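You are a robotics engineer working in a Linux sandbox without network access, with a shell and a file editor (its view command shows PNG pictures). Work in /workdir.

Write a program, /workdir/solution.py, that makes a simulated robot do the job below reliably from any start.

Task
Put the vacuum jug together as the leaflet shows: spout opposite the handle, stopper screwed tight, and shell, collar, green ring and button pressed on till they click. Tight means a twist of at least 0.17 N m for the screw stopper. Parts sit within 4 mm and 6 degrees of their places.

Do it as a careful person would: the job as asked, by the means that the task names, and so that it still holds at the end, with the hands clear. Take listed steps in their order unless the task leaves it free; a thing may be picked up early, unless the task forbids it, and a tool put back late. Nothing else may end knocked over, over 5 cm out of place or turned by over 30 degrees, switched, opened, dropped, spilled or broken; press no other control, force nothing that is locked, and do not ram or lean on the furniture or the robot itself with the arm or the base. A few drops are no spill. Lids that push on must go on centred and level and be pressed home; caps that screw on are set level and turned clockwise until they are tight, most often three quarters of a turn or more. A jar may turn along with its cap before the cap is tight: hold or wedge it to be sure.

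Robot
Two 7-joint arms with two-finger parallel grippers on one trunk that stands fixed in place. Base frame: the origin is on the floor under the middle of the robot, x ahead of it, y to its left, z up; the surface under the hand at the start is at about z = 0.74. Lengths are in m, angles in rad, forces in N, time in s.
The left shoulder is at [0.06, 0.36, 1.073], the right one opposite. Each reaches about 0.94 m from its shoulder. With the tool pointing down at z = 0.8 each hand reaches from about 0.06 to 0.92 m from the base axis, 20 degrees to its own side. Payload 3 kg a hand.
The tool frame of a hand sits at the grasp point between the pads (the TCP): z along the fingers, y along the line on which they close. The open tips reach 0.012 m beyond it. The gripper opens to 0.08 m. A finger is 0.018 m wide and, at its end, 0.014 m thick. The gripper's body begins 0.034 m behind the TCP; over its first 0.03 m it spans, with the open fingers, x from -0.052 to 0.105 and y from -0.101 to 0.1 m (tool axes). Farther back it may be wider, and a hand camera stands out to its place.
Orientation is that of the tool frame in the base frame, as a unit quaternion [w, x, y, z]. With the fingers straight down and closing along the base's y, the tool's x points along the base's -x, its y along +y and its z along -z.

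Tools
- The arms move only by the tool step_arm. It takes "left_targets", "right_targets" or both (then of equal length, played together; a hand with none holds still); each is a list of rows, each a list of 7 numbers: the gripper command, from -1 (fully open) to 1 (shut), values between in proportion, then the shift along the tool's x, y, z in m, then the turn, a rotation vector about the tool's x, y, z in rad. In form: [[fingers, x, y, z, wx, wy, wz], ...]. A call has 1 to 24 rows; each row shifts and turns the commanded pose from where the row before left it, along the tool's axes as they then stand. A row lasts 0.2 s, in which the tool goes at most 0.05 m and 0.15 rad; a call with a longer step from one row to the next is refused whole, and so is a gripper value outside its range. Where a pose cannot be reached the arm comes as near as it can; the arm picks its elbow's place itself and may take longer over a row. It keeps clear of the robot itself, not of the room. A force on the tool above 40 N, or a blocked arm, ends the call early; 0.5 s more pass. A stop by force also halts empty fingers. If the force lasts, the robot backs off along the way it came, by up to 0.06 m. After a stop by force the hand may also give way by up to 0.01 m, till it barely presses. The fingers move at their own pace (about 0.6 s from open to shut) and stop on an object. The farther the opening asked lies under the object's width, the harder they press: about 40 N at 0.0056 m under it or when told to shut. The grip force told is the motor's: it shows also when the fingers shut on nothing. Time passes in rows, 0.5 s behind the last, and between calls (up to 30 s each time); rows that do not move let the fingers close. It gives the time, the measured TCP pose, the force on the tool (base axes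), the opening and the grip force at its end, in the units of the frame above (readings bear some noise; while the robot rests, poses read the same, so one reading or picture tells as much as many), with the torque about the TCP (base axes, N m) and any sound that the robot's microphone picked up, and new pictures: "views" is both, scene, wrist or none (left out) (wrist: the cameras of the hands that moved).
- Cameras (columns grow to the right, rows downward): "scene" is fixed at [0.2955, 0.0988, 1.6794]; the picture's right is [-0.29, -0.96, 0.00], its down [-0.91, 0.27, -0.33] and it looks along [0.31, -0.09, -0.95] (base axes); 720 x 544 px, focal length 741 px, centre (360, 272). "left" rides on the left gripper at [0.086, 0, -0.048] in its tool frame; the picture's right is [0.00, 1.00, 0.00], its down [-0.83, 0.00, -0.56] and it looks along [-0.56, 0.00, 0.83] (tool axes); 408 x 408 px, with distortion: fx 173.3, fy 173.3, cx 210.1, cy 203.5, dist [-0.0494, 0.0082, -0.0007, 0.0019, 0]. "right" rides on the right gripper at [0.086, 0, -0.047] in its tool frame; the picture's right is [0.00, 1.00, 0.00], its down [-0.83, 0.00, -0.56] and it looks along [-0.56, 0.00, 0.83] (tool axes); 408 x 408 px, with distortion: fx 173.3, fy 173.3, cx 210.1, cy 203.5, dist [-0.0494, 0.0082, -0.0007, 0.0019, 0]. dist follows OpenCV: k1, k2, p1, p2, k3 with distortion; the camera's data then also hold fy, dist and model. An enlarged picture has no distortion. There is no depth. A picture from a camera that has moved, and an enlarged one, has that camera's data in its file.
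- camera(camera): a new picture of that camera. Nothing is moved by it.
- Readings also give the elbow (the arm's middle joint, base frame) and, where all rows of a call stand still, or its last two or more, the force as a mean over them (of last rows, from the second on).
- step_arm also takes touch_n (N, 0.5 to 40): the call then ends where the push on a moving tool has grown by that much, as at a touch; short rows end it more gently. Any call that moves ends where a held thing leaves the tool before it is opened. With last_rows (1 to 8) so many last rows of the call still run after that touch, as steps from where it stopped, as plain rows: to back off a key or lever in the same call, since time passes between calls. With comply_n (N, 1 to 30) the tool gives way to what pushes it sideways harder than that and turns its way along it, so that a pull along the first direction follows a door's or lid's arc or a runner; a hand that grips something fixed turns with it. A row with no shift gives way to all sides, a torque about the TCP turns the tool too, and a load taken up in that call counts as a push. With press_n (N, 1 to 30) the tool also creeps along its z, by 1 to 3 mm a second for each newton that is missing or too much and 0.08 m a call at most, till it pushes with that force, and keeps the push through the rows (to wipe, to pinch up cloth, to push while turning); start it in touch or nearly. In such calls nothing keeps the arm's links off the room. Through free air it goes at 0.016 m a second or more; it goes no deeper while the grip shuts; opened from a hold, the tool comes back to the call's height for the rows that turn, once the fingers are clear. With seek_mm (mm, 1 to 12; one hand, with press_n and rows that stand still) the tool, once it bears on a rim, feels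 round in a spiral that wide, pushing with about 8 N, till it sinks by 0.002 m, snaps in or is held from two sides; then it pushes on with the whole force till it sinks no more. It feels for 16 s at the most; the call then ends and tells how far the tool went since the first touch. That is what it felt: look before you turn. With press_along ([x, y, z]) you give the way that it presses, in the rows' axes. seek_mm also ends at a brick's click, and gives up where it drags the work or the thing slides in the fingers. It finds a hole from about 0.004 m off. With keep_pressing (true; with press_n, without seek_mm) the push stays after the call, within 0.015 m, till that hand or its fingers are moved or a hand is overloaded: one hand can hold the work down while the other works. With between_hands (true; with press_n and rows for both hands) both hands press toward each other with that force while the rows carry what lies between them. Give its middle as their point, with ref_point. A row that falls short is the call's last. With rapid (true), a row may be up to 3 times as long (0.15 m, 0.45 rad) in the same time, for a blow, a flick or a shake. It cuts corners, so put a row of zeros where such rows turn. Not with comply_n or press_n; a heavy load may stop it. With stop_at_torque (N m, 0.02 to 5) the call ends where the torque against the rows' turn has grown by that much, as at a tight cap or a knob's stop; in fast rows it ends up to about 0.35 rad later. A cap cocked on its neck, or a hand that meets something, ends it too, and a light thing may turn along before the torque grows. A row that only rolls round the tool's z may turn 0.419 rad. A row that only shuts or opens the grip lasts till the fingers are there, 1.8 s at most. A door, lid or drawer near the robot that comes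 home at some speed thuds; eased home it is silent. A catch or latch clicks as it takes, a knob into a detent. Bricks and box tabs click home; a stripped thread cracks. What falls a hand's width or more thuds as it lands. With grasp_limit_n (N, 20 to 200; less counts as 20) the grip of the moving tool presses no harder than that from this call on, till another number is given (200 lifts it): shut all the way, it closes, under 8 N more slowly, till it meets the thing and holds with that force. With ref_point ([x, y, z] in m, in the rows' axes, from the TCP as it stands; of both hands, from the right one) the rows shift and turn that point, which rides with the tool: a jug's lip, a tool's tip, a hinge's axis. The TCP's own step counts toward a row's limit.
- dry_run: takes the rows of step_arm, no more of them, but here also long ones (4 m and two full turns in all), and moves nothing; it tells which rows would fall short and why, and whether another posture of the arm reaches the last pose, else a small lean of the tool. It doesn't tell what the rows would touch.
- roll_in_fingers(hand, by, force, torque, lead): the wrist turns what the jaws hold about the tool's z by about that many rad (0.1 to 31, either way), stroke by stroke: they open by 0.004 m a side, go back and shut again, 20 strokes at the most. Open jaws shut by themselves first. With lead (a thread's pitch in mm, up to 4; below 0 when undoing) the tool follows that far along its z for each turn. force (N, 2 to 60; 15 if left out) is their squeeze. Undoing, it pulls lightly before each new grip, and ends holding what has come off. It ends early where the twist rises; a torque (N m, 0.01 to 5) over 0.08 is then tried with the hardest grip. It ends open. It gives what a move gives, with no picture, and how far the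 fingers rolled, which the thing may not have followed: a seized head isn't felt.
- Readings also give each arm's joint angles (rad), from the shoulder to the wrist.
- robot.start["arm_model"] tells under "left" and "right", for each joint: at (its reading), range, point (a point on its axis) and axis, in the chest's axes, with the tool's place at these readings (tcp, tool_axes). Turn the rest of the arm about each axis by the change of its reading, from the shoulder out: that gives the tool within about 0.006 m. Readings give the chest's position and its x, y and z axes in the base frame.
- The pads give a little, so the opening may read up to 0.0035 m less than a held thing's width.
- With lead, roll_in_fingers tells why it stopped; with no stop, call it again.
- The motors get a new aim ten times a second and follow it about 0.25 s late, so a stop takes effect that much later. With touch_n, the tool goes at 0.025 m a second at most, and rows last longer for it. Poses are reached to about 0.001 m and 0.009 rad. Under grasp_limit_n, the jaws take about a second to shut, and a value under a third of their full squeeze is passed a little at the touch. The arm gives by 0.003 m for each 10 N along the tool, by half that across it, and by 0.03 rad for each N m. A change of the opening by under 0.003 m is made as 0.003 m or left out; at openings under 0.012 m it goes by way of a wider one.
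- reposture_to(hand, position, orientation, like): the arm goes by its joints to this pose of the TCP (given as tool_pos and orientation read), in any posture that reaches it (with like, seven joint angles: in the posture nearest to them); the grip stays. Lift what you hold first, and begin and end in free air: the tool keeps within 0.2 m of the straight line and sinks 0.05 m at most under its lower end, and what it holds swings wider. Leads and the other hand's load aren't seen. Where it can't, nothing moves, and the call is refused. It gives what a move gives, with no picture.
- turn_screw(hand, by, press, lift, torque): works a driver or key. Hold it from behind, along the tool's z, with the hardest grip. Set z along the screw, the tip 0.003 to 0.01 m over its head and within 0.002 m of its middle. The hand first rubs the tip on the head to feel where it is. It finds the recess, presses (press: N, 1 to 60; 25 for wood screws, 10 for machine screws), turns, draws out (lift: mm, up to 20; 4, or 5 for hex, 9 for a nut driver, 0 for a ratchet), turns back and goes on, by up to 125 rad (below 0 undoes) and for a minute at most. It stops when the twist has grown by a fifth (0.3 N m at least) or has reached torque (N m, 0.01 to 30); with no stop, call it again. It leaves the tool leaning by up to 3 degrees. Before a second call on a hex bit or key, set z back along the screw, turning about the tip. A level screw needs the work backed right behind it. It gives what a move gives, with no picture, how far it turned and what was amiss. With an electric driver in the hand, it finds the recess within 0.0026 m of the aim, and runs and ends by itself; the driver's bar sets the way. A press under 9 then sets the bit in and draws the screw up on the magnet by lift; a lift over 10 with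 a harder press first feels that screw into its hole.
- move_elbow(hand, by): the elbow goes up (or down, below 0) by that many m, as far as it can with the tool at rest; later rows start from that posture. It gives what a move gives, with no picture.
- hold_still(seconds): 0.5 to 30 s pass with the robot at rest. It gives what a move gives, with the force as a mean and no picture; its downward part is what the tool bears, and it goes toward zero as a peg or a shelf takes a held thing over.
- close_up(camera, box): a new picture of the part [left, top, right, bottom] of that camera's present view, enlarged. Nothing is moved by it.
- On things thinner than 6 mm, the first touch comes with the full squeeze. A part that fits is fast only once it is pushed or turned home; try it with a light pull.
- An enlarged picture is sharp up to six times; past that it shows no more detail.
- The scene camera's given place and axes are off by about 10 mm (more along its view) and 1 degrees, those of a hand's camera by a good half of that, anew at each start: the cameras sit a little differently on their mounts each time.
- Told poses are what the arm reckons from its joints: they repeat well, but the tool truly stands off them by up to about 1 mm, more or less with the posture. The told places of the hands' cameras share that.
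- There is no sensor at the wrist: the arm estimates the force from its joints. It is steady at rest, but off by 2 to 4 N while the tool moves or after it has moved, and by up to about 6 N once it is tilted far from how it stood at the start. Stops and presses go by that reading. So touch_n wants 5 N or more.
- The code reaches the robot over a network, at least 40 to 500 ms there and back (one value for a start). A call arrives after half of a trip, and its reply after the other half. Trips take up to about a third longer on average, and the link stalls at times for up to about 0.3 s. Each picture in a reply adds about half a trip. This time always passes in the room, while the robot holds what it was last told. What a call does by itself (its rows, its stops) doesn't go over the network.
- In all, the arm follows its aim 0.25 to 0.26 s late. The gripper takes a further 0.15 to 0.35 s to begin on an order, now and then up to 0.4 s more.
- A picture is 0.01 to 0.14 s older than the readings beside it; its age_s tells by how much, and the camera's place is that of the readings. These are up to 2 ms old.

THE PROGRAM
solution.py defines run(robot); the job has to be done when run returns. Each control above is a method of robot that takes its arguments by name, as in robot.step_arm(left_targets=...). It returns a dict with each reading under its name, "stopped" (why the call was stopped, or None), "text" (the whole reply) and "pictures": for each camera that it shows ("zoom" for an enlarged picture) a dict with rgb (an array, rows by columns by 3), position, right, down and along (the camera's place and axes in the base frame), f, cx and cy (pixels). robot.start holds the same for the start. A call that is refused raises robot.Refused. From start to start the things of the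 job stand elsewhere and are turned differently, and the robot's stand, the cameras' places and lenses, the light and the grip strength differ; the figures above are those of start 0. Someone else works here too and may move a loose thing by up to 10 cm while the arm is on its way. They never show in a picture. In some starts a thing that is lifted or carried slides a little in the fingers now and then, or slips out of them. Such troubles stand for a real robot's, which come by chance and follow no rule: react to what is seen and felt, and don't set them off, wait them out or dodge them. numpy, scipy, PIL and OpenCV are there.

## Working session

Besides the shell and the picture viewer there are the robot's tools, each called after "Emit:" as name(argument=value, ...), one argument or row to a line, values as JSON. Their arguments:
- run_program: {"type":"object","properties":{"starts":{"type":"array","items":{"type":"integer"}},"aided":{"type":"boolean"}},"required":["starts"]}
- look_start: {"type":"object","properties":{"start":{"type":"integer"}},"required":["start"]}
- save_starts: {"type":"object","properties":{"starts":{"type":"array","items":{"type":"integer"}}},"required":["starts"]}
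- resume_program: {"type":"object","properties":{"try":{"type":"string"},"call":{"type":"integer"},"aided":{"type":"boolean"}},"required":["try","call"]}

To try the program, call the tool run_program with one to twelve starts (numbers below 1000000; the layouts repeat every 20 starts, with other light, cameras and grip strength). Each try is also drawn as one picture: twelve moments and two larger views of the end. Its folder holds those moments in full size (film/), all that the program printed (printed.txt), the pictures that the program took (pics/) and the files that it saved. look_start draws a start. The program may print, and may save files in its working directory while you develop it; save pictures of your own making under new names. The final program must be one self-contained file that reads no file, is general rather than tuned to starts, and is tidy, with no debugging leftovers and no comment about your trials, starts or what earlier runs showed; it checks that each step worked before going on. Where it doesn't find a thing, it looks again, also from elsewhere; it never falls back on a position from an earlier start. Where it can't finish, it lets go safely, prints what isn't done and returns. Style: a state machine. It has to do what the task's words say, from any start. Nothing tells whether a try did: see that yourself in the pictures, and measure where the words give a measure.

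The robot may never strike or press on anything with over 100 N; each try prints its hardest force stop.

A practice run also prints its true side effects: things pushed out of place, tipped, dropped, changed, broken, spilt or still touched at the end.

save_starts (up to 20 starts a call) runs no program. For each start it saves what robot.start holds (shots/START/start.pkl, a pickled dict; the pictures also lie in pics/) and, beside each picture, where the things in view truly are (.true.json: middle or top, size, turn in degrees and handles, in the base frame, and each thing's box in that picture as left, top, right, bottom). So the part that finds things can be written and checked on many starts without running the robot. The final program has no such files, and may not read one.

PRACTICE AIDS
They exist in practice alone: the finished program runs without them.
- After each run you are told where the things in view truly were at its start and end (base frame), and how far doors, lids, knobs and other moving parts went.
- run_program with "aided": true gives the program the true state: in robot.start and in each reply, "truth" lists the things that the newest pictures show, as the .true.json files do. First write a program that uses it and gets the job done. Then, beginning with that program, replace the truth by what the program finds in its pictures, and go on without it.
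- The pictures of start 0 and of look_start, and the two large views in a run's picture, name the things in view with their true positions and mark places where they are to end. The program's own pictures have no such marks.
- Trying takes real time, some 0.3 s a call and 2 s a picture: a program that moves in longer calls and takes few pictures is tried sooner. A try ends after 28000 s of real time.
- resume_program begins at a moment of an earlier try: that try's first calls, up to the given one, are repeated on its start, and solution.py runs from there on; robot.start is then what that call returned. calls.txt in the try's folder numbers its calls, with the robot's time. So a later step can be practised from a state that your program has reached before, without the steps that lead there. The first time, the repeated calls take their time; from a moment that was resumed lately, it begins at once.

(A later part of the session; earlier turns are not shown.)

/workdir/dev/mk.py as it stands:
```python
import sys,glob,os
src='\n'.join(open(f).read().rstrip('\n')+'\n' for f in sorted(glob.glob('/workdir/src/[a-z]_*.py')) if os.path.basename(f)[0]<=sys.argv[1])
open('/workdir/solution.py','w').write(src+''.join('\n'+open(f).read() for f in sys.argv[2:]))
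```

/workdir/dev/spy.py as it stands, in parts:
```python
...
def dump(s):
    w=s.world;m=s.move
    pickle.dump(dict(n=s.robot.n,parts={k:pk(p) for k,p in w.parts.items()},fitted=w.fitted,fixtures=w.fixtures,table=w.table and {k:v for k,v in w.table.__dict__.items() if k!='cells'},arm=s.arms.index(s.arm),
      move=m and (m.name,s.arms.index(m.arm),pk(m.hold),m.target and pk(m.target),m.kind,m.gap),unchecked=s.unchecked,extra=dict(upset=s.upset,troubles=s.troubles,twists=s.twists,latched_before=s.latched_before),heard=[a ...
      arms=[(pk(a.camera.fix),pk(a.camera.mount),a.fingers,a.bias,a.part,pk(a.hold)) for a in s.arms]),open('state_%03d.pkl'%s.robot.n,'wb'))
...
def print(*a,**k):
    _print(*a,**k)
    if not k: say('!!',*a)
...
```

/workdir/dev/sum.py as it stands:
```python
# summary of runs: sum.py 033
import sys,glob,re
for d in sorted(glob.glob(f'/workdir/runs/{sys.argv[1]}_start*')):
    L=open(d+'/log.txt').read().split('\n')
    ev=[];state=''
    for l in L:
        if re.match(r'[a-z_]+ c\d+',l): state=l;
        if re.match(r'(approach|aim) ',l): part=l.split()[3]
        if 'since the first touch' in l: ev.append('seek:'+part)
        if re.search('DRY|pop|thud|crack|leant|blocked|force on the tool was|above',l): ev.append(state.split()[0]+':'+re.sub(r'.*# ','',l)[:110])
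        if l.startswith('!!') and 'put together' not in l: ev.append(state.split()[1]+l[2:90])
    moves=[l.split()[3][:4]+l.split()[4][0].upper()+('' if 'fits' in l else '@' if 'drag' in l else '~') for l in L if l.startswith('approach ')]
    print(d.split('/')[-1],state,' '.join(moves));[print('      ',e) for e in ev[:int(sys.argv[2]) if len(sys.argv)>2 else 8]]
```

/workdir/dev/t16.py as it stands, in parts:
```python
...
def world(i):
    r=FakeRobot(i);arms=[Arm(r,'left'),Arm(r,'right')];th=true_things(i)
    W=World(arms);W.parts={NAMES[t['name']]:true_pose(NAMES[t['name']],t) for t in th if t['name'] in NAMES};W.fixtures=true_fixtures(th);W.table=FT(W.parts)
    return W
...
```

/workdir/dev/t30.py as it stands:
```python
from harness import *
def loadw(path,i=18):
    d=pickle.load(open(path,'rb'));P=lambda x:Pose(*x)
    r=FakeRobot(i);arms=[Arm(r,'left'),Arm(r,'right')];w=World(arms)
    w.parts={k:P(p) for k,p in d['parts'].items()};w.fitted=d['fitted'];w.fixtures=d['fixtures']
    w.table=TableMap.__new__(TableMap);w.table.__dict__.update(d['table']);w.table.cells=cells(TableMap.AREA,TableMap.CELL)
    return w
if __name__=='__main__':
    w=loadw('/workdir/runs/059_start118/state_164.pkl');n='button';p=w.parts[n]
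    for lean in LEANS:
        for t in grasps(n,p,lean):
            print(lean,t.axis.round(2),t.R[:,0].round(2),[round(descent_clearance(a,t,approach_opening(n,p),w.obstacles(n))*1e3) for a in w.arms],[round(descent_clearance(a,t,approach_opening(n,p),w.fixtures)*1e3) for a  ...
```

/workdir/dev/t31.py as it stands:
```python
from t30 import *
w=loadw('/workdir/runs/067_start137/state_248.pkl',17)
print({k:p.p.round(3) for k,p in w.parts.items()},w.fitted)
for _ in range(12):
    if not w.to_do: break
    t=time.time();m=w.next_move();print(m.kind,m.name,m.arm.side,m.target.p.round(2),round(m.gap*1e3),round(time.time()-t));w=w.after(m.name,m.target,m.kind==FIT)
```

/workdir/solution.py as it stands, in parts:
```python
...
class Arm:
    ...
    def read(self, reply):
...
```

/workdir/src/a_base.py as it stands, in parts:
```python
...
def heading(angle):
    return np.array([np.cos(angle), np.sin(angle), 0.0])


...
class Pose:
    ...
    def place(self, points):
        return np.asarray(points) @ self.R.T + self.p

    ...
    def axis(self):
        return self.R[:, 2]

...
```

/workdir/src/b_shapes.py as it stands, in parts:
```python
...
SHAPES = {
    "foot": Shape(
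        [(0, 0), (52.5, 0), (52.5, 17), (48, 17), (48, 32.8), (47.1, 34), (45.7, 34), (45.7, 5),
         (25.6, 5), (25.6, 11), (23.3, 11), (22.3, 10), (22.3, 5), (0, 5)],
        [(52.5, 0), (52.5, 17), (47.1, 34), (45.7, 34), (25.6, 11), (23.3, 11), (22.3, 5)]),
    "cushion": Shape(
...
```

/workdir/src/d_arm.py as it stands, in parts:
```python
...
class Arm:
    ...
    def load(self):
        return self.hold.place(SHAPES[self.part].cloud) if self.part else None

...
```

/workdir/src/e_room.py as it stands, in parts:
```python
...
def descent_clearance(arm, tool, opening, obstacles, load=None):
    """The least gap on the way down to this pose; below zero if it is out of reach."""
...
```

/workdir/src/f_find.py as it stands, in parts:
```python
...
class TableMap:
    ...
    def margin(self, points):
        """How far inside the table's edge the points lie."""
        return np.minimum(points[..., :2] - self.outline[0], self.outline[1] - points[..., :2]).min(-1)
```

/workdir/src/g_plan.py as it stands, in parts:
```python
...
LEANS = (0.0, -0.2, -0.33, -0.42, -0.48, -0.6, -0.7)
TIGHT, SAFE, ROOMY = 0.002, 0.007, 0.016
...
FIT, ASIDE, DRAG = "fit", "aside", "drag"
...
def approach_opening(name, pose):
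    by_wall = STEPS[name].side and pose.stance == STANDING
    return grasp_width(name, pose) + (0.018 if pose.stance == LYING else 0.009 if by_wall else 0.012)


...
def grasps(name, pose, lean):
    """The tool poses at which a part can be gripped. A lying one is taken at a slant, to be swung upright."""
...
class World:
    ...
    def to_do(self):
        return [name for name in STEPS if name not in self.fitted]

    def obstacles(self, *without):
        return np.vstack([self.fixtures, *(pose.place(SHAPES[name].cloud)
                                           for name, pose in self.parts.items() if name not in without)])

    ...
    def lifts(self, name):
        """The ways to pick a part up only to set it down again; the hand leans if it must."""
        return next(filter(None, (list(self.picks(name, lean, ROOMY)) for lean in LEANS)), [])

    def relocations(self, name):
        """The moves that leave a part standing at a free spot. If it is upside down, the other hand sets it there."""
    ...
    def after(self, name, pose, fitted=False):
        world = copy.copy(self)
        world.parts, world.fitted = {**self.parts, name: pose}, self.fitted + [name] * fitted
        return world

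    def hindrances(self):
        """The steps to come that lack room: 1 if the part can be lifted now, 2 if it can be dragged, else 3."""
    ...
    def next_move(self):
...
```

```bash
cd /workdir/dev && sed -i 's/state_248/state_298/' t31.py && python3 t31.py; (python3 t16.py 0 > /tmp/a0.txt & python3 t16.py 1 > /tmp/a1.txt; wait; cat /tmp/a0.txt /tmp/a1.txt); nproc
```

```text
{'foot': array([0.666, 0.154, 0.74 ]), 'cushion': array([0.666, 0.154, 0.745]), 'seal': array([ 0.658, -0.13 ,  0.74 ]), 'ring': array([ 0.542, -0.247,  0.74 ]), 'button': array([0.377, 0.134, 0.74 ]), 'shell': array([0.457, 0.183, 0.793]), 'liner': array([ 0.423, -0.347,  0.74 ]), 'collar': array([ 0.544, -0.067,  0.74 ]), 'stopper': array([ 0.402, -0.009,  0.74 ]), 'basket': array([ 0.45 , -0.175,  0.74 ])} ['foot', 'cushion']
aside liner right [ 0.42 -0.29  0.74] 30 1
fit liner left [0.67 0.15 0.76] 30 0
aside shell left [0.44 0.27 0.74] 28 0
fit shell left [0.67 0.15 0.76] 30 0
fit seal left [0.67 0.15 0.92] 23 0
fit collar left [0.67 0.15 0.91] 24 0
fit basket left [0.67 0.15 0.88] 30 0
fit stopper left [0.67 0.15 0.94] 30 0
fit ring left [0.67 0.15 0.97] 18 0
fit button left [0.67 0.15 0.97] 30 0
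0 BASK[ 0.4  -0.07]R22 BUTT[ 0.5  -0.33]R11 cushR10 lineL30 SHEL[ 0.44 -0.49]/R24 shelR30 sealL14 collR30 baskR30 stopL30 ringR30 buttR30 4s max 1
2 SEAL[ 0.38 -0.09]L16 BUTT[ 0.54 -0.21]L7 cushL8 lineL30 SHEL[0.4  0.21]/L23 shelL30 sealR16 collR16 baskR30 stopL22 ringR30 buttR19 4s max 1
4 SEAL[0.32 0.05]R10 cushR19 lineL30 SHEL[0.58 0.21]/L30 shelL30 sealL25 collL29 baskR30 stopR28 ringR18 buttR30 2s max 1
6 cushR22 lineL30 SHEL[0.46 0.17]/L23 shelL30 sealL19 collR30 baskR21 stopR30 ringR15 buttR23 1s max 0
8 SHEL[0.45 0.33]/@L7 cushR16 lineL30 SHEL[0.38 0.21]/L30 shelL30 sealR14 collR30 baskR30 stopL18 ringR21 buttR30 6s max 4
10 COLL[ 0.74 -0.15]R24 cushR17 lineL30 RING[0.62 0.09]/R17 SHEL[0.38 0.09]/L10 shelL30 sealL17 collR13 baskL29 stopR30 ringL27 buttR12 13s max 4
12 CUSH[ 0.58 -0.15]/L8 SEAL[ 0.6  -0.03]L18 COLL[ 0.42 -0.31]/R11 cushR20 lineL28 shelL19 sealL16 collR17 baskR30 stopL20 ringR30 buttL30 6s max 2
14 SHEL[ 0.56 -0.27]/L10 BUTT[0.38 0.17]L21 cushR19 lineL30 shelR30 sealR17 collL29 baskR30 stopR30 ringR30 buttL30 3s max 1
16 COLL[ 0.63 -0.16]@R7 cushL30 lineL30 SHEL[0.38 0.21]/L30 shelL30 sealL18 collR15 baskR30 stopR18 ringR26 buttR30 5s max 4
18 BASK[ 0.28 -0.11]R30 BUTT[ 0.26 -0.21]/L19 cushR17 lineL30 SHEL[0.56 0.13]/L30 shelL30 sealR15 collR30 baskR30 stopL27 ringL28 buttL30 3s max 1
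1 COLL[ 0.52 -0.19]R17 RING[ 0.4  -0.39]R16 cushL21 lineL30 SHEL[0.38 0.17]/L30 shelL30 sealR18 collR17 baskR19 stopL30 ringR30 buttR13 4s max 1
3 SHEL[0.38 0.29]/@R7 cushL20 lineL30 SHEL[0.32 0.29]/L30 shelR30 sealR30 collR26 baskR19 stopL24 ringR30 buttR20 5s max 4
5 cushR15 lineL30 SHEL[ 0.58 -0.17]/L17 shelR30 sealL19 collR26 baskR30 stopR20 ringR30 buttL18 2s max 0
7 cushL18 lineL29 SHEL[0.72 0.05]/L30 shelL17 sealR30 collR14 baskR27 stopR30 ringR27 buttL30 1s max 0
9 cushR16 lineL29 SHEL[ 0.62 -0.11]/L17 shelR21 sealR24 collR30 baskR7 stopR20 ringL17 buttR30 2s max 0
11 BASK[ 0.4  -0.41]R30 cushL18 lineL30 SHEL[ 0.34 -0.57]/R30 shelR30 sealR26 collR30 baskR30 stopR30 ringR20 buttR16 3s max 1
13 RING[ 0.48 -0.43]R17 cushR17 lineL30 BUTT[0.68 0.07]R17 SHEL[0.44 0.21]/L29 shelL25 sealL30 collL30 baskR30 stopR12 ringR30 buttL30 12s max 4
15 CUSH[ 0.66 -0.09]/R8 SHEL[ 0.42 -0.31]/L9 cushR11 lineL30 shelR30 sealR30 collL25 baskR12 stopL17 ringR30 buttL30 3s max 1
17 cushL19 lineL30 SHEL[0.46 0.23]/L21 shelL30 sealL22 collL30 baskL30 stopL30 ringL12 buttL30 3s max 0
19 cushR7 lineL30 SHEL[0.5  0.13]/L30 shelL30 sealR23 collR17 baskR16 stopR30 ringR10 buttR22 1s max 0
2
```

```bash
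cd /workdir/dev && cat > t32.py <<'E'
from t16 import *
rng=np.random.default_rng(int(sys.argv[1]))
for trial in range(int(sys.argv[2])):
    i=int(rng.integers(20));W=world(i);out=[];k=int(rng.integers(0,6));who=rng.random()<0.5;t0=time.time();note=''
    try:
        while W.to_do and len(out)<22:
            m=W.next_move()
            if len(out)==k and not note:
                names=W.fitted if who else [m.name]
                for _ in range(200):
                    d=heading(rng.uniform(0,7))*rng.uniform(.04,.1)
                    cl=np.vstack([W.parts[n].place(SHAPES[n].cloud) for n in names])+d
                    if cKDTree(W.obstacles(*names)[:,:2]).query(cl[:,:2])[0].min()>0.015 and W.table.margin(cl).min()>0.0:
                        for n in names: W=W.after(n,Pose(W.parts[n].p+d,W.parts[n].R))
                        break
                note='moved %s to %s'%(names[-1],W.parts[names[0]].p[:2]);continue
            out.append('%s%s%d'%(m.name[:4] if (m.kind==FIT) else m.name[:4].upper(),m.arm.side[0].upper(),m.gap*1e3)+'!'*(W.margin<SAFE))
            W=W.after(m.name,m.target,(m.kind==FIT))
    except Trouble as e:
        out.append('FAIL '+str(e));pickle.dump((i,{k:(p.p,p.R) for k,p in W.parts.items()},W.fitted),open('/tmp/fail_%s_%d.pkl'%(sys.argv[1],trial),'wb'))
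    print(trial,'L',i,note,' '.join(out),'%.0fs'%(time.time()-t0),flush=True)
E
(timeout 560 python3 t32.py 1 90 > /tmp/m1.txt & timeout 560 python3 t32.py 2 90 > /tmp/m2.txt; wait); wc -l /tmp/m?.txt; grep FAIL /tmp/m?.txt; grep -c '!' /tmp/m?.txt
```

```text
   90 /tmp/m1.txt
   90 /tmp/m2.txt
  180 total
/tmp/m2.txt:87 L 6 moved shell to [ 0.626 -0.034] cushR22 lineL30 SHELL23 shelL30 sealL19 collR30 baskR21 stopR30 FAIL there is no room to get at the ring 19s
/tmp/m1.txt:0
/tmp/m2.txt:0
```

```bash
cd /workdir/dev && cat > t33.py <<'E'
from t16 import *
i,P,fitted=pickle.load(open(sys.argv[1],'rb'))
W=world(i);W.parts={k:Pose(*p) for k,p in P.items()};W.fitted=fitted
print({k:(p.p.round(3),round(p.yaw,2)) for k,p in W.parts.items()})
n=W.to_do[0]
for m in (SAFE,TIGHT):
    W.margin=m
    print(m,[(a.side,round(g*1e3)) for a,h,g in W.lifts(n)],W.hindrances())
for lean in LEANS:
    print(lean,[round(max([descent_clearance(a,t,approach_opening(n,W.parts[n]),W.obstacles(n)) for t in grasps(n,W.parts[n],lean)],default=-9)*1e3) for a in W.arms])
E
python3 t33.py /tmp/fail_2_87.pkl
```

```text
{'foot': (array([ 0.626, -0.034,  0.74 ]), -1.12), 'cushion': (array([ 0.626, -0.034,  0.745]), 0.35), 'liner': (array([ 0.626, -0.034,  0.761]), 1.05), 'seal': (array([ 0.626, -0.034,  0.919]), -1.4), 'basket': (array([ 0.626, -0.034,  0.883]), -1.4), 'shell': (array([ 0.626, -0.034,  0.756]), -1.57), 'collar': (array([ 0.626, -0.034,  0.91 ]), -1.57), 'stopper': (array([ 0.626, -0.034,  0.938]), -1.4), 'ring': (array([ 0.716, -0.126,  0.74 ]), 2.69), 'button': (array([ 0.626, -0.182,  0.74 ]), -2.08)}
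0.007 [] {'ring': 3}
0.002 [] {'ring': 3}
0.0 [-1000, -50]
-0.2 [-57, -11]
-0.33 [-38, 0]
-0.42 [-28, 0]
-0.48 [0, 0]
-0.6 [0, 0]
-0.7 [0, 0]
```

```bash
cd /workdir && python3 dev/mk.py h dev/spy.py && python3 -c "import ast;ast.parse(open('solution.py').read())" && wc -l solution.py
```

```text
2126 solution.py
```

Emit:
run_program(
  starts=[140,141,142,143,144,145,146,147],
)

```text
start 140: the program ran to its end; ended at 1477 s after 744 calls; force stops 0; side effects: none; picture: runs/068_start140/film.png
truly, at the start (base frame, m): jug foot middle [0.626, 0.016, 0.757], turned -93.0 degrees; liner cushion middle [0.533, -0.083, 0.748], turned -13.0 degrees; mirrored flask liner middle [0.714, 0.221, 0.822], turned -39.0 degrees; neck seal middle [0.466, 0.048, 0.747], turned 33.0 degrees; tea leaf basket middle [0.677, -0.076, 0.781], turned 84.0 degrees; steel jug shell middle [0.553, 0.23, 0.781], turned -96.0 degrees; spout collar middle [0.57, -0.178, 0.763], turned -103.0 degrees; screw stopper middle [0.376, 0.086, 0.762], turned 160.0 degrees; marker ring middle [0.474, -0.192, 0.745], turned 4.0 degrees; pouring button middle [0.619, -0.075, 0.751], turned 175.0 degrees; oval serving board middle [0.668, -0.51, 0.832], turned -90.0 degrees; oval serving board middle [0.726, -0.51, 0.832], turned -90.0 degrees; jug leaflet middle [0.847, -0.083, 0.873], turned -94.0 degrees; oval serving board middle [0.784, -0.51, 0.832], turned -90.0 degrees; board holder middle [0.754, -0.51, 0.777], turned -90.0 degrees; oval serving board middle [0.842, -0.51, 0.832], turned -90.0 degrees
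truly, at the end (base frame, m): jug foot middle [0.626, 0.016, 0.757], turned -93.0 degrees; tea leaf basket middle [0.654, -0.157, 0.758], turned -5.0 degrees; steel jug shell middle [0.625, 0.04, 0.84], turned -86.0 degrees; spout collar middle [0.627, 0.006, 0.934], turned -86.0 degrees; screw stopper middle [0.376, 0.086, 0.762], turned 160.0 degrees; marker ring middle [0.474, -0.192, 0.745], turned 4.0 degrees; pouring button middle [0.383, -0.067, 0.751], turned -167.0 degrees; oval serving board middle [0.668, -0.51, 0.832], turned -90.0 degrees
set_aside: the basket has left the fingers
choose: there is no room to get at the basket
choose: there is no room to get at the basket
choose: there is no room to get at the basket
choose: there is no room to get at the basket
choose: there is no room to get at the basket
choose: there is no room to get at the basket
choose: there is no room to get at the basket
choose: there is no room to get at the basket
choose: there is no room to get at the basket
choose: there is no room to get at the basket
choose: there is no room to get at the basket
Not done: the basket is not fitted.
Not done: the stopper is not fitted.
Not done: the ring is not fitted.
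Not done: the button is not fitted.
calls 744 MB 309

start 141: the program ran to its end; ended at 952 s after 580 calls; force stops 0; side effects: none; picture: runs/068_start141/film.png
truly, at the start (base frame, m): jug foot middle [0.324, -0.055, 0.757], turned 61.0 degrees; liner cushion middle [0.53, 0.083, 0.748], turned 151.0 degrees; mirrored flask liner middle [0.599, 0.24, 0.822], turned -16.0 degrees; neck seal middle [0.575, -0.079, 0.747], turned 168.0 degrees; tea leaf basket middle [0.416, -0.197, 0.781], turned 159.0 degrees; steel jug shell middle [0.371, 0.162, 0.781], turned 72.0 degrees; spout collar middle [0.472, -0.087, 0.763], turned -145.0 degrees; screw stopper middle [0.304, -0.266, 0.762], turned 76.0 degrees; marker ring middle [0.452, 0.013, 0.745], turned 79.0 degrees; pouring button middle [0.569, -0.283, 0.751], turned 155.0 degrees; oval serving board middle [0.568, -0.51, 0.832], turned -90.0 degrees; oval serving board middle [0.626, -0.51, 0.832], turned -90.0 degrees; oval serving board middle [0.684, -0.51, 0.832], turned -90.0 degrees; oval serving board middle [0.742, -0.51, 0.832], turned -90.0 degrees; board holder middle [0.654, -0.51, 0.777], turned -90.0 degrees; jug leaflet middle [0.794, -0.012, 0.873], turned -89.0 degrees
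truly, at the end (base frame, m): jug foot middle [0.324, -0.054, 0.757], turned 39.0 degrees; liner cushion middle [0.324, -0.054, 0.753], turned -111.0 degrees; mirrored flask liner middle [0.324, -0.053, 0.843], turned -78.0 degrees; neck seal middle [0.324, -0.052, 0.926], turned 166.0 degrees; tea leaf basket middle [0.323, -0.053, 0.924], turned 116.0 degrees; steel jug shell middle [0.319, -0.03, 0.84], turned -78.0 degrees; spout collar middle [0.326, -0.063, 0.934], turned -78.0 degrees; screw stopper middle [0.324, -0.054, 0.96], turned 53.0 degrees; marker ring middle [0.324, -0.054, 0.98], turned -164.0 degrees; pouring button middle [0.324, -0.054, 0.984], turned 152.0 degrees; oval serving board middle [0.568, -0.51, 0.832], turned -90.0 degrees; oval serving board middle [0.626, -0.51, 0.832], turned -90.0 degrees; oval serving board middle [0.684, -0.51, 0.832], turned -90.0 degrees
approach: the button is no longer where it was
sleeve: the shell does not sit right in the fingers
sleeve: the shell does not sit right in the fingers
The jug is put together.
calls 580 MB 313

start 142: the program ran to its end; ended at 1183 s after 701 calls; force stops 0; side effects: none; picture: runs/068_start142/film.png
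truly, at the start (base frame, m): jug foot middle [0.514, 0.07, 0.757], turned -94.0 degrees; liner cushion middle [0.59, 0.192, 0.748], turned -89.0 degrees; mirrored flask liner middle [0.639, 0.284, 0.822], turned 173.0 degrees; neck seal middle [0.649, 0.009, 0.747], turned 31.0 degrees; tea leaf basket middle [0.63, -0.142, 0.781], turned -138.0 degrees; steel jug shell middle [0.335, 0.266, 0.781], turned -28.0 degrees; spout collar middle [0.516, -0.076, 0.763], turned 125.0 degrees; screw stopper middle [0.378, 0.038, 0.762], turned -166.0 degrees; marker ring middle [0.426, -0.2, 0.745], turned 109.0 degrees; pouring button middle [0.603, -0.064, 0.751], turned -112.0 degrees; oval serving board middle [0.618, -0.46, 0.832], turned -90.0 degrees; oval serving board middle [0.676, -0.46, 0.832], turned -90.0 degrees; oval serving board middle [0.734, -0.46, 0.832], turned -90.0 degrees; board holder middle [0.704, -0.46, 0.777], turned -90.0 degrees; oval serving board middle [0.792, -0.46, 0.832], turned -90.0 degrees; jug leaflet middle [0.826, -0.054, 0.873], turned -96.0 degrees
truly, at the end (base frame, m): jug foot middle [0.475, -0.012, 0.757], turned -138.0 degrees; liner cushion middle [0.475, -0.012, 0.753], turned 49.0 degrees; mirrored flask liner middle [0.474, -0.012, 0.843], turned 90.0 degrees; neck seal middle [0.475, -0.012, 0.926], turned 118.0 degrees; tea leaf basket middle [0.474, -0.012, 0.924], turned -160.0 degrees; steel jug shell middle [0.485, 0.011, 0.84], turned -113.0 degrees; spout collar middle [0.471, -0.021, 0.934], turned -113.0 degrees; screw stopper middle [0.475, -0.012, 0.96], turned 112.0 degrees; marker ring middle [0.475, -0.012, 0.98], turned 129.0 degrees; pouring button middle [0.475, -0.012, 0.984], turned -55.0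 degrees; oval serving board middle [0.618, -0.46, 0.832], turned -90.0 degrees
approach: something is in the way over the button
approach: the seal is no longer where it was
pick: the seal does not sit right in the fingers
The jug is put together.
calls 701 MB 313

start 143: the program ran to its end; ended at 733 s after 493 calls; force stops 0; side effects: none; picture: runs/068_start143/film.png
truly, at the start (base frame, m): jug foot middle [0.455, 0.156, 0.757], turned -115.0 degrees; liner cushion middle [0.491, 0.006, 0.748], turned -145.0 degrees; mirrored flask liner middle [0.592, 0.299, 0.822], turned -88.0 degrees; neck seal middle [0.611, -0.066, 0.747], turned -136.0 degrees; tea leaf basket middle [0.434, -0.219, 0.781], turned 3.0 degrees; steel jug shell middle [0.361, 0.377, 0.781], turned -129.0 degrees; spout collar middle [0.271, -0.076, 0.763], turned -78.0 degrees; screw stopper middle [0.374, 0.005, 0.762], turned 119.0 degrees; marker ring middle [0.378, -0.08, 0.745], turned -55.0 degrees; pouring button middle [0.273, 0.114, 0.751], turned 122.0 degrees; oval serving board middle [0.568, -0.41, 0.832], turned -90.0 degrees; oval serving board middle [0.626, -0.41, 0.832], turned -90.0 degrees; oval serving board middle [0.684, -0.41, 0.832], turned -90.0 degrees; jug leaflet middle [0.813, 0.021, 0.873], turned -89.0 degrees; board holder middle [0.654, -0.41, 0.777], turned -90.0 degrees; oval serving board middle [0.742, -0.41, 0.832], turned -90.0 degrees
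truly, at the end (base frame, m): jug foot middle [0.455, 0.156, 0.757], turned -137.0 degrees; liner cushion middle [0.456, 0.156, 0.753], turned -167.0 degrees; mirrored flask liner middle [0.455, 0.155, 0.843], turned -131.0 degrees; neck seal middle [0.455, 0.154, 0.926], turned -141.0 degrees; tea leaf basket middle [0.454, 0.155, 0.924], turned 21.0 degrees; steel jug shell middle [0.468, 0.177, 0.84], turned -122.0 degrees; spout collar middle [0.45, 0.147, 0.934], turned -121.0 degrees; screw stopper middle [0.455, 0.156, 0.96], turned 136.0 degrees; marker ring middle [0.455, 0.156, 0.98], turned -55.0 degrees; pouring button middle [0.455, 0.156, 0.984], turned 102.0 degrees; oval serving board middle [0.568, -0.41, 0.832], turned -90.0 degrees; oval serving board middle [0.626, -0.41, 0.832], turned -90.0 degrees
The jug is put together.
calls 493 MB 312

start 144: the program ran to its end; ended at 704 s after 521 calls; force stops 0; side effects: none; picture: runs/068_start144/film.png
truly, at the start (base frame, m): jug foot middle [0.581, -0.014, 0.757], turned 45.0 degrees; liner cushion middle [0.51, -0.142, 0.748], turned 13.0 degrees; mirrored flask liner middle [0.658, 0.277, 0.822], turned -121.0 degrees; neck seal middle [0.443, 0.005, 0.747], turned 134.0 degrees; tea leaf basket middle [0.382, -0.075, 0.781], turned -144.0 degrees; steel jug shell middle [0.434, 0.242, 0.781], turned 161.0 degrees; spout collar middle [0.451, 0.11, 0.763], turned 100.0 degrees; screw stopper middle [0.386, -0.154, 0.762], turned -144.0 degrees; marker ring middle [0.501, -0.233, 0.745], turned 21.0 degrees; pouring button middle [0.301, -0.121, 0.751], turned -99.0 degrees; oval serving board middle [0.618, -0.46, 0.832], turned -90.0 degrees; oval serving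 board middle [0.676, -0.46, 0.832], turned -90.0 degrees; oval serving board middle [0.734, -0.46, 0.832], turned -90.0 degrees; jug leaflet middle [0.866, 0.031, 0.873], turned -81.0 degrees; board holder middle [0.704, -0.46, 0.777], turned -90.0 degrees; oval serving board middle [0.792, -0.46, 0.832], turned -90.0 degrees
truly, at the end (base frame, m): jug foot middle [0.581, -0.014, 0.757], turned 3.0 degrees; liner cushion middle [0.581, -0.014, 0.753], turned -28.0 degrees; mirrored flask liner middle [0.582, -0.015, 0.843], turned 178.0 degrees; neck seal middle [0.582, -0.016, 0.926], turned 67.0 degrees; tea leaf basket middle [0.582, -0.015, 0.924], turned -178.0 degrees; steel jug shell middle [0.603, -0.004, 0.84], turned -155.0 degrees; spout collar middle [0.572, -0.018, 0.934], turned -154.0 degrees; screw stopper middle [0.581, -0.014, 0.96], turned 174.0 degrees; marker ring middle [0.581, -0.014, 0.98], turned 66.0 degrees; pouring button middle [0.581, -0.014, 0.984], turned -100.0 degrees; oval serving board middle [0.618, -0.46, 0.832], turned -90.0 degrees
The jug is put together.
calls 521 MB 322

start 145: the program ran to its end; ended at 933 s after 539 calls; force stops 0; side effects: none; picture: runs/068_start145/film.png
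truly, at the start (base frame, m): jug foot middle [0.491, 0.087, 0.757], turned 1.0 degrees; liner cushion middle [0.622, 0.073, 0.748], turned 16.0 degrees; mirrored flask liner middle [0.518, 0.235, 0.822], turned 73.0 degrees; neck seal middle [0.365, 0.09, 0.747], turned -3.0 degrees; tea leaf basket middle [0.39, -0.106, 0.781], turned -142.0 degrees; steel jug shell middle [0.352, 0.226, 0.781], turned 108.0 degrees; spout collar middle [0.547, -0.042, 0.763], turned -179.0 degrees; screw stopper middle [0.449, -0.221, 0.762], turned 120.0 degrees; marker ring middle [0.301, -0.122, 0.745], turned -171.0 degrees; pouring button middle [0.381, 0.026, 0.751], turned 70.0 degrees; oval serving board middle [0.626, -0.46, 0.832], turned -90.0 degrees; oval serving board middle [0.568, -0.46, 0.832], turned -90.0 degrees; oval serving board middle [0.684, -0.46, 0.832], turned -90.0 degrees; oval serving board middle [0.742, -0.46, 0.832], turned -90.0 degrees; board holder middle [0.654, -0.46, 0.777], turned -90.0 degrees; jug leaflet middle [0.82, 0.029, 0.873], turned -75.0 degrees
truly, at the end (base frame, m): jug foot middle [0.491, 0.088, 0.757], turned -42.0 degrees; mirrored flask liner middle [0.491, 0.088, 0.843], turned 11.0 degrees; neck seal middle [0.491, 0.088, 0.926], turned -83.0 degrees; tea leaf basket middle [0.491, 0.088, 0.924], turned -165.0 degrees; steel jug shell middle [0.51, 0.103, 0.84], turned -141.0 degrees; spout collar middle [0.483, 0.082, 0.934], turned -141.0 degrees; screw stopper middle [0.491, 0.088, 0.96], turned 98.0 degrees; marker ring middle [0.491, 0.088, 0.98], turned -171.0 degrees; pouring button middle [0.491, 0.088, 0.984], turned 10.0 degrees; oval serving board middle [0.568, -0.46, 0.832], turned -90.0 degrees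; oval serving board middle [0.626, -0.46, 0.832], turned -90.0 degrees
approach: the collar is no longer where it was
The jug is put together.
calls 539 MB 313

start 146: the program ran to its end; ended at 730 s after 486 calls; force stops 0; side effects: none; picture: runs/068_start146/film.png
truly, at the start (base frame, m): jug foot middle [0.61, 0.05, 0.757], turned -64.0 degrees; liner cushion middle [0.751, -0.043, 0.748], turned -40.0 degrees; mirrored flask liner middle [0.652, 0.24, 0.822], turned 75.0 degrees; neck seal middle [0.429, 0.039, 0.747], turned -102.0 degrees; tea leaf basket middle [0.598, -0.243, 0.781], turned -118.0 degrees; steel jug shell middle [0.486, 0.23, 0.781], turned 161.0 degrees; spout collar middle [0.422, -0.082, 0.763], turned -68.0 degrees; screw stopper middle [0.516, -0.223, 0.762], turned -95.0 degrees; marker ring middle [0.716, -0.126, 0.745], turned 154.0 degrees; pouring button middle [0.626, -0.182, 0.751], turned -119.0 degrees; oval serving board middle [0.718, -0.46, 0.832], turned -90.0 degrees; oval serving board middle [0.776, -0.46, 0.832], turned -90.0 degrees; oval serving board middle [0.834, -0.46, 0.832], turned -90.0 degrees; board holder middle [0.804, -0.46, 0.777], turned -90.0 degrees; oval serving board middle [0.892, -0.46, 0.832], turned -90.0 degrees
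truly, at the end (base frame, m): jug foot middle [0.611, 0.05, 0.757], turned -82.0 degrees; mirrored flask liner middle [0.611, 0.049, 0.843], turned 36.0 degrees; neck seal middle [0.611, 0.049, 0.926], turned -102.0 degrees; tea leaf basket middle [0.611, 0.049, 0.924], turned -76.0 degrees; steel jug shell middle [0.624, 0.07, 0.84], turned -124.0 degrees; spout collar middle [0.605, 0.041, 0.934], turned -122.0 degrees; screw stopper middle [0.611, 0.05, 0.96], turned -94.0 degrees; marker ring middle [0.611, 0.05, 0.98], turned 174.0 degrees; pouring button middle [0.611, 0.05, 0.984], turned -98.0 degrees
approach: the shell is no longer where it was
The jug is put together.
calls 486 MB 313

start 147: the program ran to its end; ended at 1100 s after 555 calls; force stops 0; side effects: none; picture: runs/068_start147/film.png
truly, at the start (base frame, m): jug foot middle [0.544, -0.08, 0.757], turned -92.0 degrees; liner cushion middle [0.665, -0.046, 0.748], turned 47.0 degrees; mirrored flask liner middle [0.697, 0.121, 0.822], turned 76.0 degrees; neck seal middle [0.634, -0.286, 0.747], turned 93.0 degrees; tea leaf basket middle [0.728, -0.159, 0.781], turned 58.0 degrees; steel jug shell middle [0.487, 0.096, 0.781], turned -174.0 degrees; spout collar middle [0.415, -0.068, 0.763], turned -164.0 degrees; screw stopper middle [0.427, -0.263, 0.762], turned -179.0 degrees; marker ring middle [0.526, -0.419, 0.745], turned -52.0 degrees; pouring button middle [0.346, -0.233, 0.751], turned 55.0 degrees; oval serving board middle [0.668, -0.61, 0.832], turned -90.0 degrees; oval serving board middle [0.726, -0.61, 0.832], turned -90.0 degrees; oval serving board middle [0.784, -0.61, 0.832], turned -90.0 degrees; board holder middle [0.754, -0.61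, 0.777], turned -90.0 degrees; oval serving board middle [0.842, -0.61, 0.832], turned -90.0 degrees; jug leaflet middle [0.891, -0.134, 0.873], turned -86.0 degrees
truly, at the end (base frame, m): jug foot middle [0.544, -0.079, 0.757], turned -155.0 degrees; liner cushion middle [0.544, -0.079, 0.753], turned 44.0 degrees; mirrored flask liner middle [0.544, -0.079, 0.843], turned 31.0 degrees; neck seal middle [0.544, -0.08, 0.926], turned 52.0 degrees; tea leaf basket middle [0.544, -0.079, 0.924], turned 17.0 degrees; steel jug shell middle [0.568, -0.084, 0.84], turned 168.0 degrees; spout collar middle [0.534, -0.076, 0.934], turned 168.0 degrees; screw stopper middle [0.544, -0.079, 0.96], turned 139.0 degrees; marker ring middle [0.544, -0.079, 0.98], turned -12.0 degrees; pouring button middle [0.544, -0.079, 0.985], turned 75.0 degrees; oval serving board middle [0.668, -0.61, 0.832], turned -90.0 degrees
approach: the liner is no longer where it was
choose: there is no room to get at the liner
The jug is put together.
calls 555 MB 316
```

```bash
cd /workdir && python3 dev/sum.py 068 10; grep -h letgo runs/068_*/log.txt | awk '{print $3}' | sort | uniq -c; grep -n "" runs/068_start140/log.txt | sed -n 1,75p | cut -c1-220
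```

```text
068_start140 finish c742 t1457 baskR~ buttL~ cushR lineL shelL~ shelL sealL collR
       c82 set_aside: the basket has left the fingers
       c363 choose: there is no room to get at the basket
       c396 choose: there is no room to get at the basket
       c430 choose: there is no room to get at the basket
       c463 choose: there is no room to get at the basket
       c497 choose: there is no room to get at the basket
       c530 choose: there is no room to get at the basket
       c566 choose: there is no room to get at the basket
       c607 choose: there is no room to get at the basket
       c644 choose: there is no room to get at the basket
068_start141 finish c579 t947 collR~ ringR~ buttR~ cushL lineL shelL~ shelL sealR collR baskR stopL ringR buttR
       c113 approach: the button is no longer where it was
       c260 sleeve: the shell does not sit right in the fingers
       c267 sleeve: the shell does not sit right in the fingers
       seek:collar
068_start142 finish c700 t1177 sealL~ buttL~ collR~ sealR~ sealR~ stopR~ buttL~ cushL lineL shelL~ shelL sealL collR baskR stopR ringR buttR
       c90 approach: something is in the way over the button
       c162 approach: the seal is no longer where it was
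       c213 pick: the seal does not sit right in the fingers
068_start143 finish c491 t726 shelR@ cushL lineL shelL~ shelR sealR collR baskR stopL ringR buttR
068_start144 finish c520 t699 sealR~ cushR lineL shelL~ shelL sealR collL baskR stopR ringR buttR
       seek:basket
068_start145 finish c538 t928 cushL lineL shelL~ shelR sealL collR collL~ collR baskR stopR ringR buttL
       c235 approach: the collar is no longer where it was
068_start146 finish c484 t724 cushR lineL shelL~ shelL shelL sealL collR baskR stopR ringR buttR
       c148 approach: the shell is no longer where it was
068_start147 finish c553 t1092 cushR lineL lineL shelL~ shelL sealR collR baskR stopR ringR buttL
       c100 approach: the liner is no longer where it was
       c131 choose: there is no room to get at the liner
     87 2
1:survey c0 t0
2:calibrate c23 t37
3:   cal [-0.4  3.5 -3.9] [-1.7 -8.6  5.8] [626.4  15.4 740. ] 9 of 9 q 0.85 0.71 0.82 0.87 0.75 0.68 0.73 0.82 0.91 v16
4:   cal [-1.8 -3.5 -5. ] [ 3.3 -0.5  3.8] [624.5  15.1 740. ] 9 of 9 q 0.90 0.79 0.91 0.90 0.87 0.77 0.79 0.88 0.95 v25
5:locate c69 t121
6:    foot[624  15] seal[464  46] ring[ 473 -194] butt[617 -77] cush[532 -85] shel[549 207]/ line[712 220] coll[ 571 -170] stop[374  85] bask[676 -78]
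7:choose c69 t121
8:approach c69 t121 basket right aside[ 0.4  -0.07] gap 28 lean 0.00
9:   measure basket [1.5 1.1 0.1] z0.1 tilt 0.000 q 0.96 0.97 0.82 0.96 0.79 v27
10:   descend 34.3 short 0.6 F-0.9
11:   hold [ 0.  0. -0.] [-3.1 -0.4 -0. ] w6.9 q 0.83 v28
12:carry c81 t175
13:set_aside c82 t175 basket right aside[ 0.4  -0.07] gap 30 lean 0.01
14:      # 83 ['stopped in row 4 (right hand): the held thing left the tool'] z146.1 F-0.5 w0.0
15:!! set_aside: the basket has left the fingers
16:recover c83 t177
17:survey c86 t182
18:locate c108 t215
19:    foot[624  15] seal[464  46] ring[ 474 -194] butt[617 -77] cush[532 -85] shel[549 207]/ line[712 220] coll[ 571 -170] stop[374  85] bask[ 652 -158]/
20:choose c108 t215
21:examine c108 t215
22:   stance basket tilt 1.46 q 0.78 [ 654.2 -157.   758.2] yaw -67 v39
23:choose c116 t262
24:approach c116 t262 button left aside[ 0.38 -0.07] gap 16 lean 0.00
25:   measure button [ 0.5  1.1 -0.1] z-0.1 tilt 0.000 q 0.96 0.96 0.69 0.96 0.86 v41
26:   descend 34.9 short 0.4 F2.3
27:   hold [ 0.   0.1 -0.6] [-0.1 -5.  -0. ] w26.5 q 0.64 v42
28:carry c127 t285
29:set_aside c128 t285 button left aside[ 0.38 -0.07] gap 28 lean 0.01
30:   hold [ 0.   0.  -0.1] [-2.8 -3.3 -0. ] w26.6 q 0.69 v43
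31:      # 133 touch z24.6 F1.9 w26.6
32:      # 134 touch z24.6 F1.3 w26.6
33:   descend 19.0 short 8.0 F1.3
34:   letgo calls 2 w34.7 of 28.0
35:choose c136 t298
36:approach c136 t298 cushion right fits gap 12 lean 0.00
37:   measure cushion [1.4 1.5 0.2] z0.2 tilt 0.000 q 0.98 0.98 0.86 0.98 0.81 v45
38:   descend 35.2 short 0.2 F-1.3
39:   hold [-0.  -0.  -0.1] [ 0. -0.  0.] w40.7 q 0.38 v46
40:carry c149 t325
41:aim c150 t325 cushion right fits gap 29 lean 0.00
42:   measure foot [1.8 0.2 0.1] z0.1 tilt 0.000 q 0.81 0.81 0.72 0.81 0.65 v48
43:insert c156 t336
44:   hold [-0. -0. -0.] [-0. -0. -0.] w40.7 q 0.45 v49
45:   hold [-0.  0. -0.] [ 0. -0. -0.] w40.7 q 0.43 v50
46:   lined [ 0.1 -0.   0.3] [-3.  -4.3]
47:      # 161 touch z23.8 F0.2 w40.7
48:   descend 10.7 short 1.6 F2.6
49:release c162 t344
50:   letgo calls 2 w50.7 of 43.2
51:inspect c164 t347
52:   measure cushion [ 0.  -0.  -2.8] z5.2 tilt 0.001 q 0.87 0.88 0.80 0.87 0.83 v52
53:choose c168 t351
54:approach c168 t351 liner left fits gap 30 lean 0.00
55:   measure liner [0.7 1.2 0. ] z0.0 tilt 0.000 q 0.92 0.92 0.73 0.93 0.91 v54
56:   descend 35.1 short -0.3 F1.5
57:   hold [-0.   0.1  0.2] [ 0. -0.  0.] w43.3 q 0.95 v55
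58:carry c179 t374
59:aim c180 t374 liner left fits gap 30 lean 0.00
60:   measure foot [-1.7 -0.1 -0.9] z-0.9 tilt 0.000 q 0.85 0.85 0.78 0.85 0.78 v57
61:insert c185 t382
62:   hold [ 0.  -0.   0.5] [-0.  0. -0.] w42.9 q 0.87 v58
63:   hold [0. 0. 0.] [-0.  0. -0.] w42.9 q 0.87 v59
64:   hold [ 0. -0.  0.] [-0.  0. -0.] w42.9 q 0.87 v60
65:   hold [ 0. -0. -0.] [-0.  0. -0.] w42.9 q 0.87 v61
66:   hold [0. 0. 0.] [-0.  0. -0.] w42.9 q 0.87 v62
67:   lined [-0.1  0.3 -0.2] [ 2.1 -4.1]
68:   descend 18.4 short 2.2 F6.2
69:release c197 t397
70:   letgo calls 2 w50.9 of 44.0
71:inspect c199 t401
72:   measure liner [-0.1  1.  -3.2] z20.8 tilt 0.002 q 0.92 0.92 0.79 0.92 0.92 v64
73:choose c203 t405
74:approach c203 t405 shell left aside[0.52 0.21] gap 23 lean 1.02
75:   measure shell [ 1.2  1.5 -0. ] z52.5 tilt 1.571 q 0.66 0.68 0.69 0.68 0.72 v66
```

View /workdir/runs/068_start140/film.png

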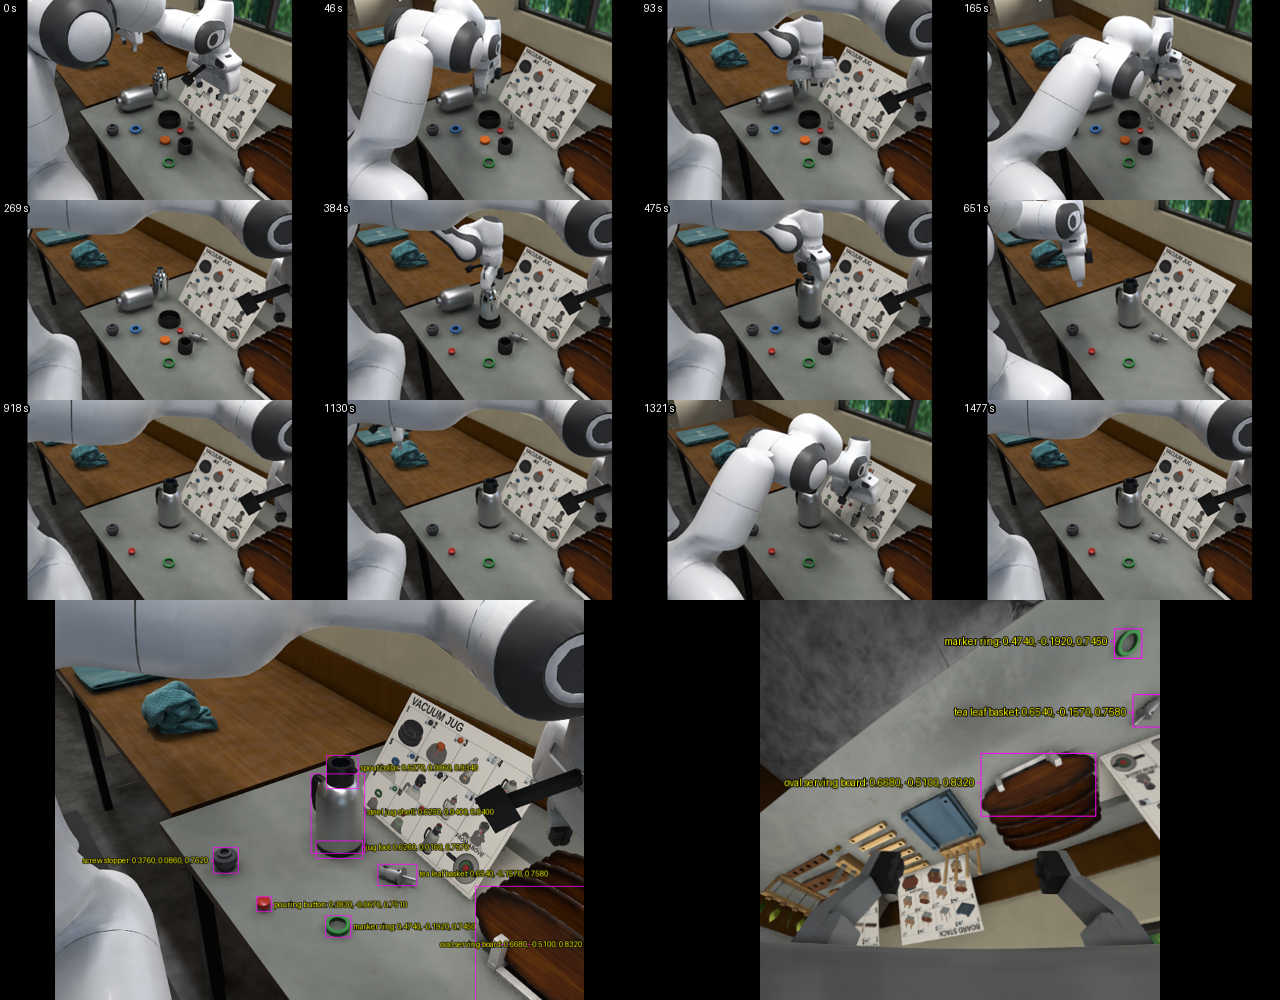

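```bash
cd /workdir/dev && ls ../runs/068_start140/state* | head -20 | tr '\n' ' '; cat > t34.py <<'E'
from t30 import *
w=loadw(sys.argv[1],0);n=sys.argv[2];p=w.parts[n]
print(p.p,p.axis,w.fitted)
for lean in LEANS[:4]:
    for t in grasps(n,p,lean):
        print(lean,t.axis.round(2),t.R[:,0].round(2),[round(descent_clearance(a,t,approach_opening(n,p),w.obstacles(n))*1e3) for a in w.arms],[round(descent_clearance(a,t,approach_opening(n,p),w.fixtures)*1e3) for a in w.arms],[round(descent_clearance(a,t,approach_opening(n,p),w.fixtures[:1])*1e3) for a in w.arms])
for m in (SAFE,TIGHT):
    w.margin=m;print(m,[(a.side,round(g*1e3)) for a,h,g in w.lifts(n)],len(list(w.relocations(n))),w.hindrances())
E
python3 t34.py ../runs/068_start140/state_363.pkl basket; python3 t34.py ../runs/068_start140/state_116.pkl basket | tail -2
```

```text
../runs/068_start140/state_069.pkl ../runs/068_start140/state_108.pkl ../runs/068_start140/state_116.pkl ../runs/068_start140/state_136.pkl ../runs/068_start140/state_150.pkl ../runs/068_start140/state_168.pkl ../runs/068_start140/state_180.pkl ../runs/068_start140/state_203.pkl ../runs/068_start140/state_221.pkl ../runs/068_start140/state_233.pkl ../runs/068_start140/state_271.pkl ../runs/068_start140/state_284.pkl ../runs/068_start140/state_304.pkl ../runs/068_start140/state_323.pkl ../runs/068_start140/state_363.pkl ../runs/068_start140/state_386.pkl ../runs/068_start140/state_396.pkl ../runs/068_start140/state_421.pkl ../runs/068_start140/state_430.pkl ../runs/068_start140/state_454.pkl [ 0.638 -0.119  0.754] [ 0.396 -0.912  0.112] ['foot', 'cushion', 'liner', 'shell', 'seal', 'collar']
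0.0 [-0.27  0.62 -0.74] [-0.29  0.67  0.68] [-1000, -40] [-1000, -40] [-1000, 30]
0.0 [-0.27  0.62 -0.74] [ 0.29 -0.67 -0.68] [-1000, 0] [-1000, 0] [-1000, 0]
0.0 [-0.19  0.45 -0.87] [-0.35  0.8   0.49] [-1000, 0] [-1000, 0] [-1000, 30]
0.0 [-0.19  0.45 -0.87] [ 0.35 -0.8  -0.49] [-1000, 0] [-1000, 0] [-1000, 12]
0.0 [-0.33  0.76 -0.56] [-0.22  0.51  0.83] [-1000, 0] [-1000, 0] [-1000, 0]
0.0 [-0.33  0.76 -0.56] [ 0.22 -0.51 -0.83] [-1000, 0] [-1000, 0] [-1000, 0]
-0.2 [-0.39  0.57 -0.72] [-0.15  0.73  0.66] [-1000, 0] [-1000, 0] [-1000, 0]
-0.2 [-0.39  0.57 -0.72] [ 0.15 -0.73 -0.66] [-1000, 0] [-1000, 0] [-1000, 0]
-0.2 [-0.34  0.39 -0.86] [-0.24  0.85  0.48] [-1000, 0] [-1000, 0] [-1000, 30]
-0.2 [-0.34  0.39 -0.86] [ 0.24 -0.85 -0.48] [-1000, 0] [-1000, 0] [-1000, 0]
-0.2 [-0.41  0.72 -0.55] [-0.06  0.58  0.81] [-1000, 0] [-1000, 0] [-1000, 0]
-0.2 [-0.41  0.72 -0.55] [ 0.06 -0.58 -0.81] [-1000, 0] [-1000, 0] [-1000, 0]
-0.2 [-0.15  0.67 -0.72] [-0.43  0.61  0.66] [-1000, 0] [-1000, 0] [-1000, 0]
-0.2 [-0.15  0.67 -0.72] [ 0.43 -0.61 -0.66] [-1000, 0] [-1000, 0] [-1000, 0]
-0.2 [-0.05  0.51 -0.86] [-0.45  0.75  0.48] [-1000, -9] [-1000, -9] [-1000, 30]
-0.2 [-0.05  0.51 -0.86] [ 0.45 -0.75 -0.48] [-1000, 0] [-1000, 0] [-1000, 0]
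-0.2 [-0.25  0.8  -0.55] [-0.38  0.44  0.81] [-1000, 0] [-1000, 0] [-1000, 0]
-0.2 [-0.25  0.8  -0.55] [ 0.38 -0.44 -0.81] [-1000, 0] [-1000, 0] [-1000, 0]
-0.33 [-0.47  0.54 -0.7 ] [-0.07  0.77  0.64] [-1000, 0] [-1000, 0] [-1000, 0]
-0.33 [-0.47  0.54 -0.7 ] [ 0.07 -0.77 -0.64] [-1000, 0] [-1000, 0] [-1000, 0]
-0.33 [-0.44  0.35 -0.83] [-0.17  0.87  0.46] [-1000, 0] [-1000, 0] [-1000, 0]
-0.33 [-0.44  0.35 -0.83] [ 0.17 -0.87 -0.46] [-1000, 0] [-1000, 0] [-1000, 0]
-0.33 [-0.47  0.7  -0.53] [0.04 0.62 0.78] [-1000, 0] [-1000, 0] [-1000, 0]
-0.33 [-0.47  0.7  -0.53] [-0.04 -0.62 -0.78] [-1000, 0] [-1000, 0] [-1000, 0]
-0.33 [-0.08  0.71 -0.7 ] [-0.52  0.57  0.64] [-1000, 0] [-1000, 0] [-1000, 0]
-0.33 [-0.08  0.71 -0.7 ] [ 0.52 -0.57 -0.64] [-1000, 0] [-1000, 0] [-1000, 0]
-0.33 [ 0.04  0.56 -0.83] [-0.52  0.72  0.46] [-1000, 0] [-1000, 0] [-1000, 0]
-0.33 [ 0.04  0.56 -0.83] [ 0.52 -0.72 -0.46] [-1000, 0] [-1000, 0] [-1000, 0]
-0.33 [-0.19  0.82 -0.53] [-0.48  0.39  0.78] [-1000, 0] [-1000, 0] [-1000, 0]
-0.33 [-0.19  0.82 -0.53] [ 0.48 -0.39 -0.78] [-1000, 0] [-1000, 0] [-1000, 0]
-0.42 [-0.5   0.32 -0.8 ] [-0.13  0.89  0.44] [-1000, 0] [-1000, 0] [-1000, 0]
-0.42 [-0.5   0.32 -0.8 ] [ 0.13 -0.89 -0.44] [-1000, 0] [-1000, 0] [-1000, 0]
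-0.42 [ 0.11  0.59 -0.8 ] [-0.56  0.7   0.44] [-1000, 0] [-1000, 0] [-1000, 0]
-0.42 [ 0.11  0.59 -0.8 ] [ 0.56 -0.7  -0.44] [-1000, 0] [-1000, 0] [-1000, 0]
0.007 [] 0 {'basket': 3}
0.002 [] 0 {'basket': 3}
0.007 [] 0 {'basket': 3, 'button': 1}
0.002 [] 0 {'basket': 3, 'button': 1}
```

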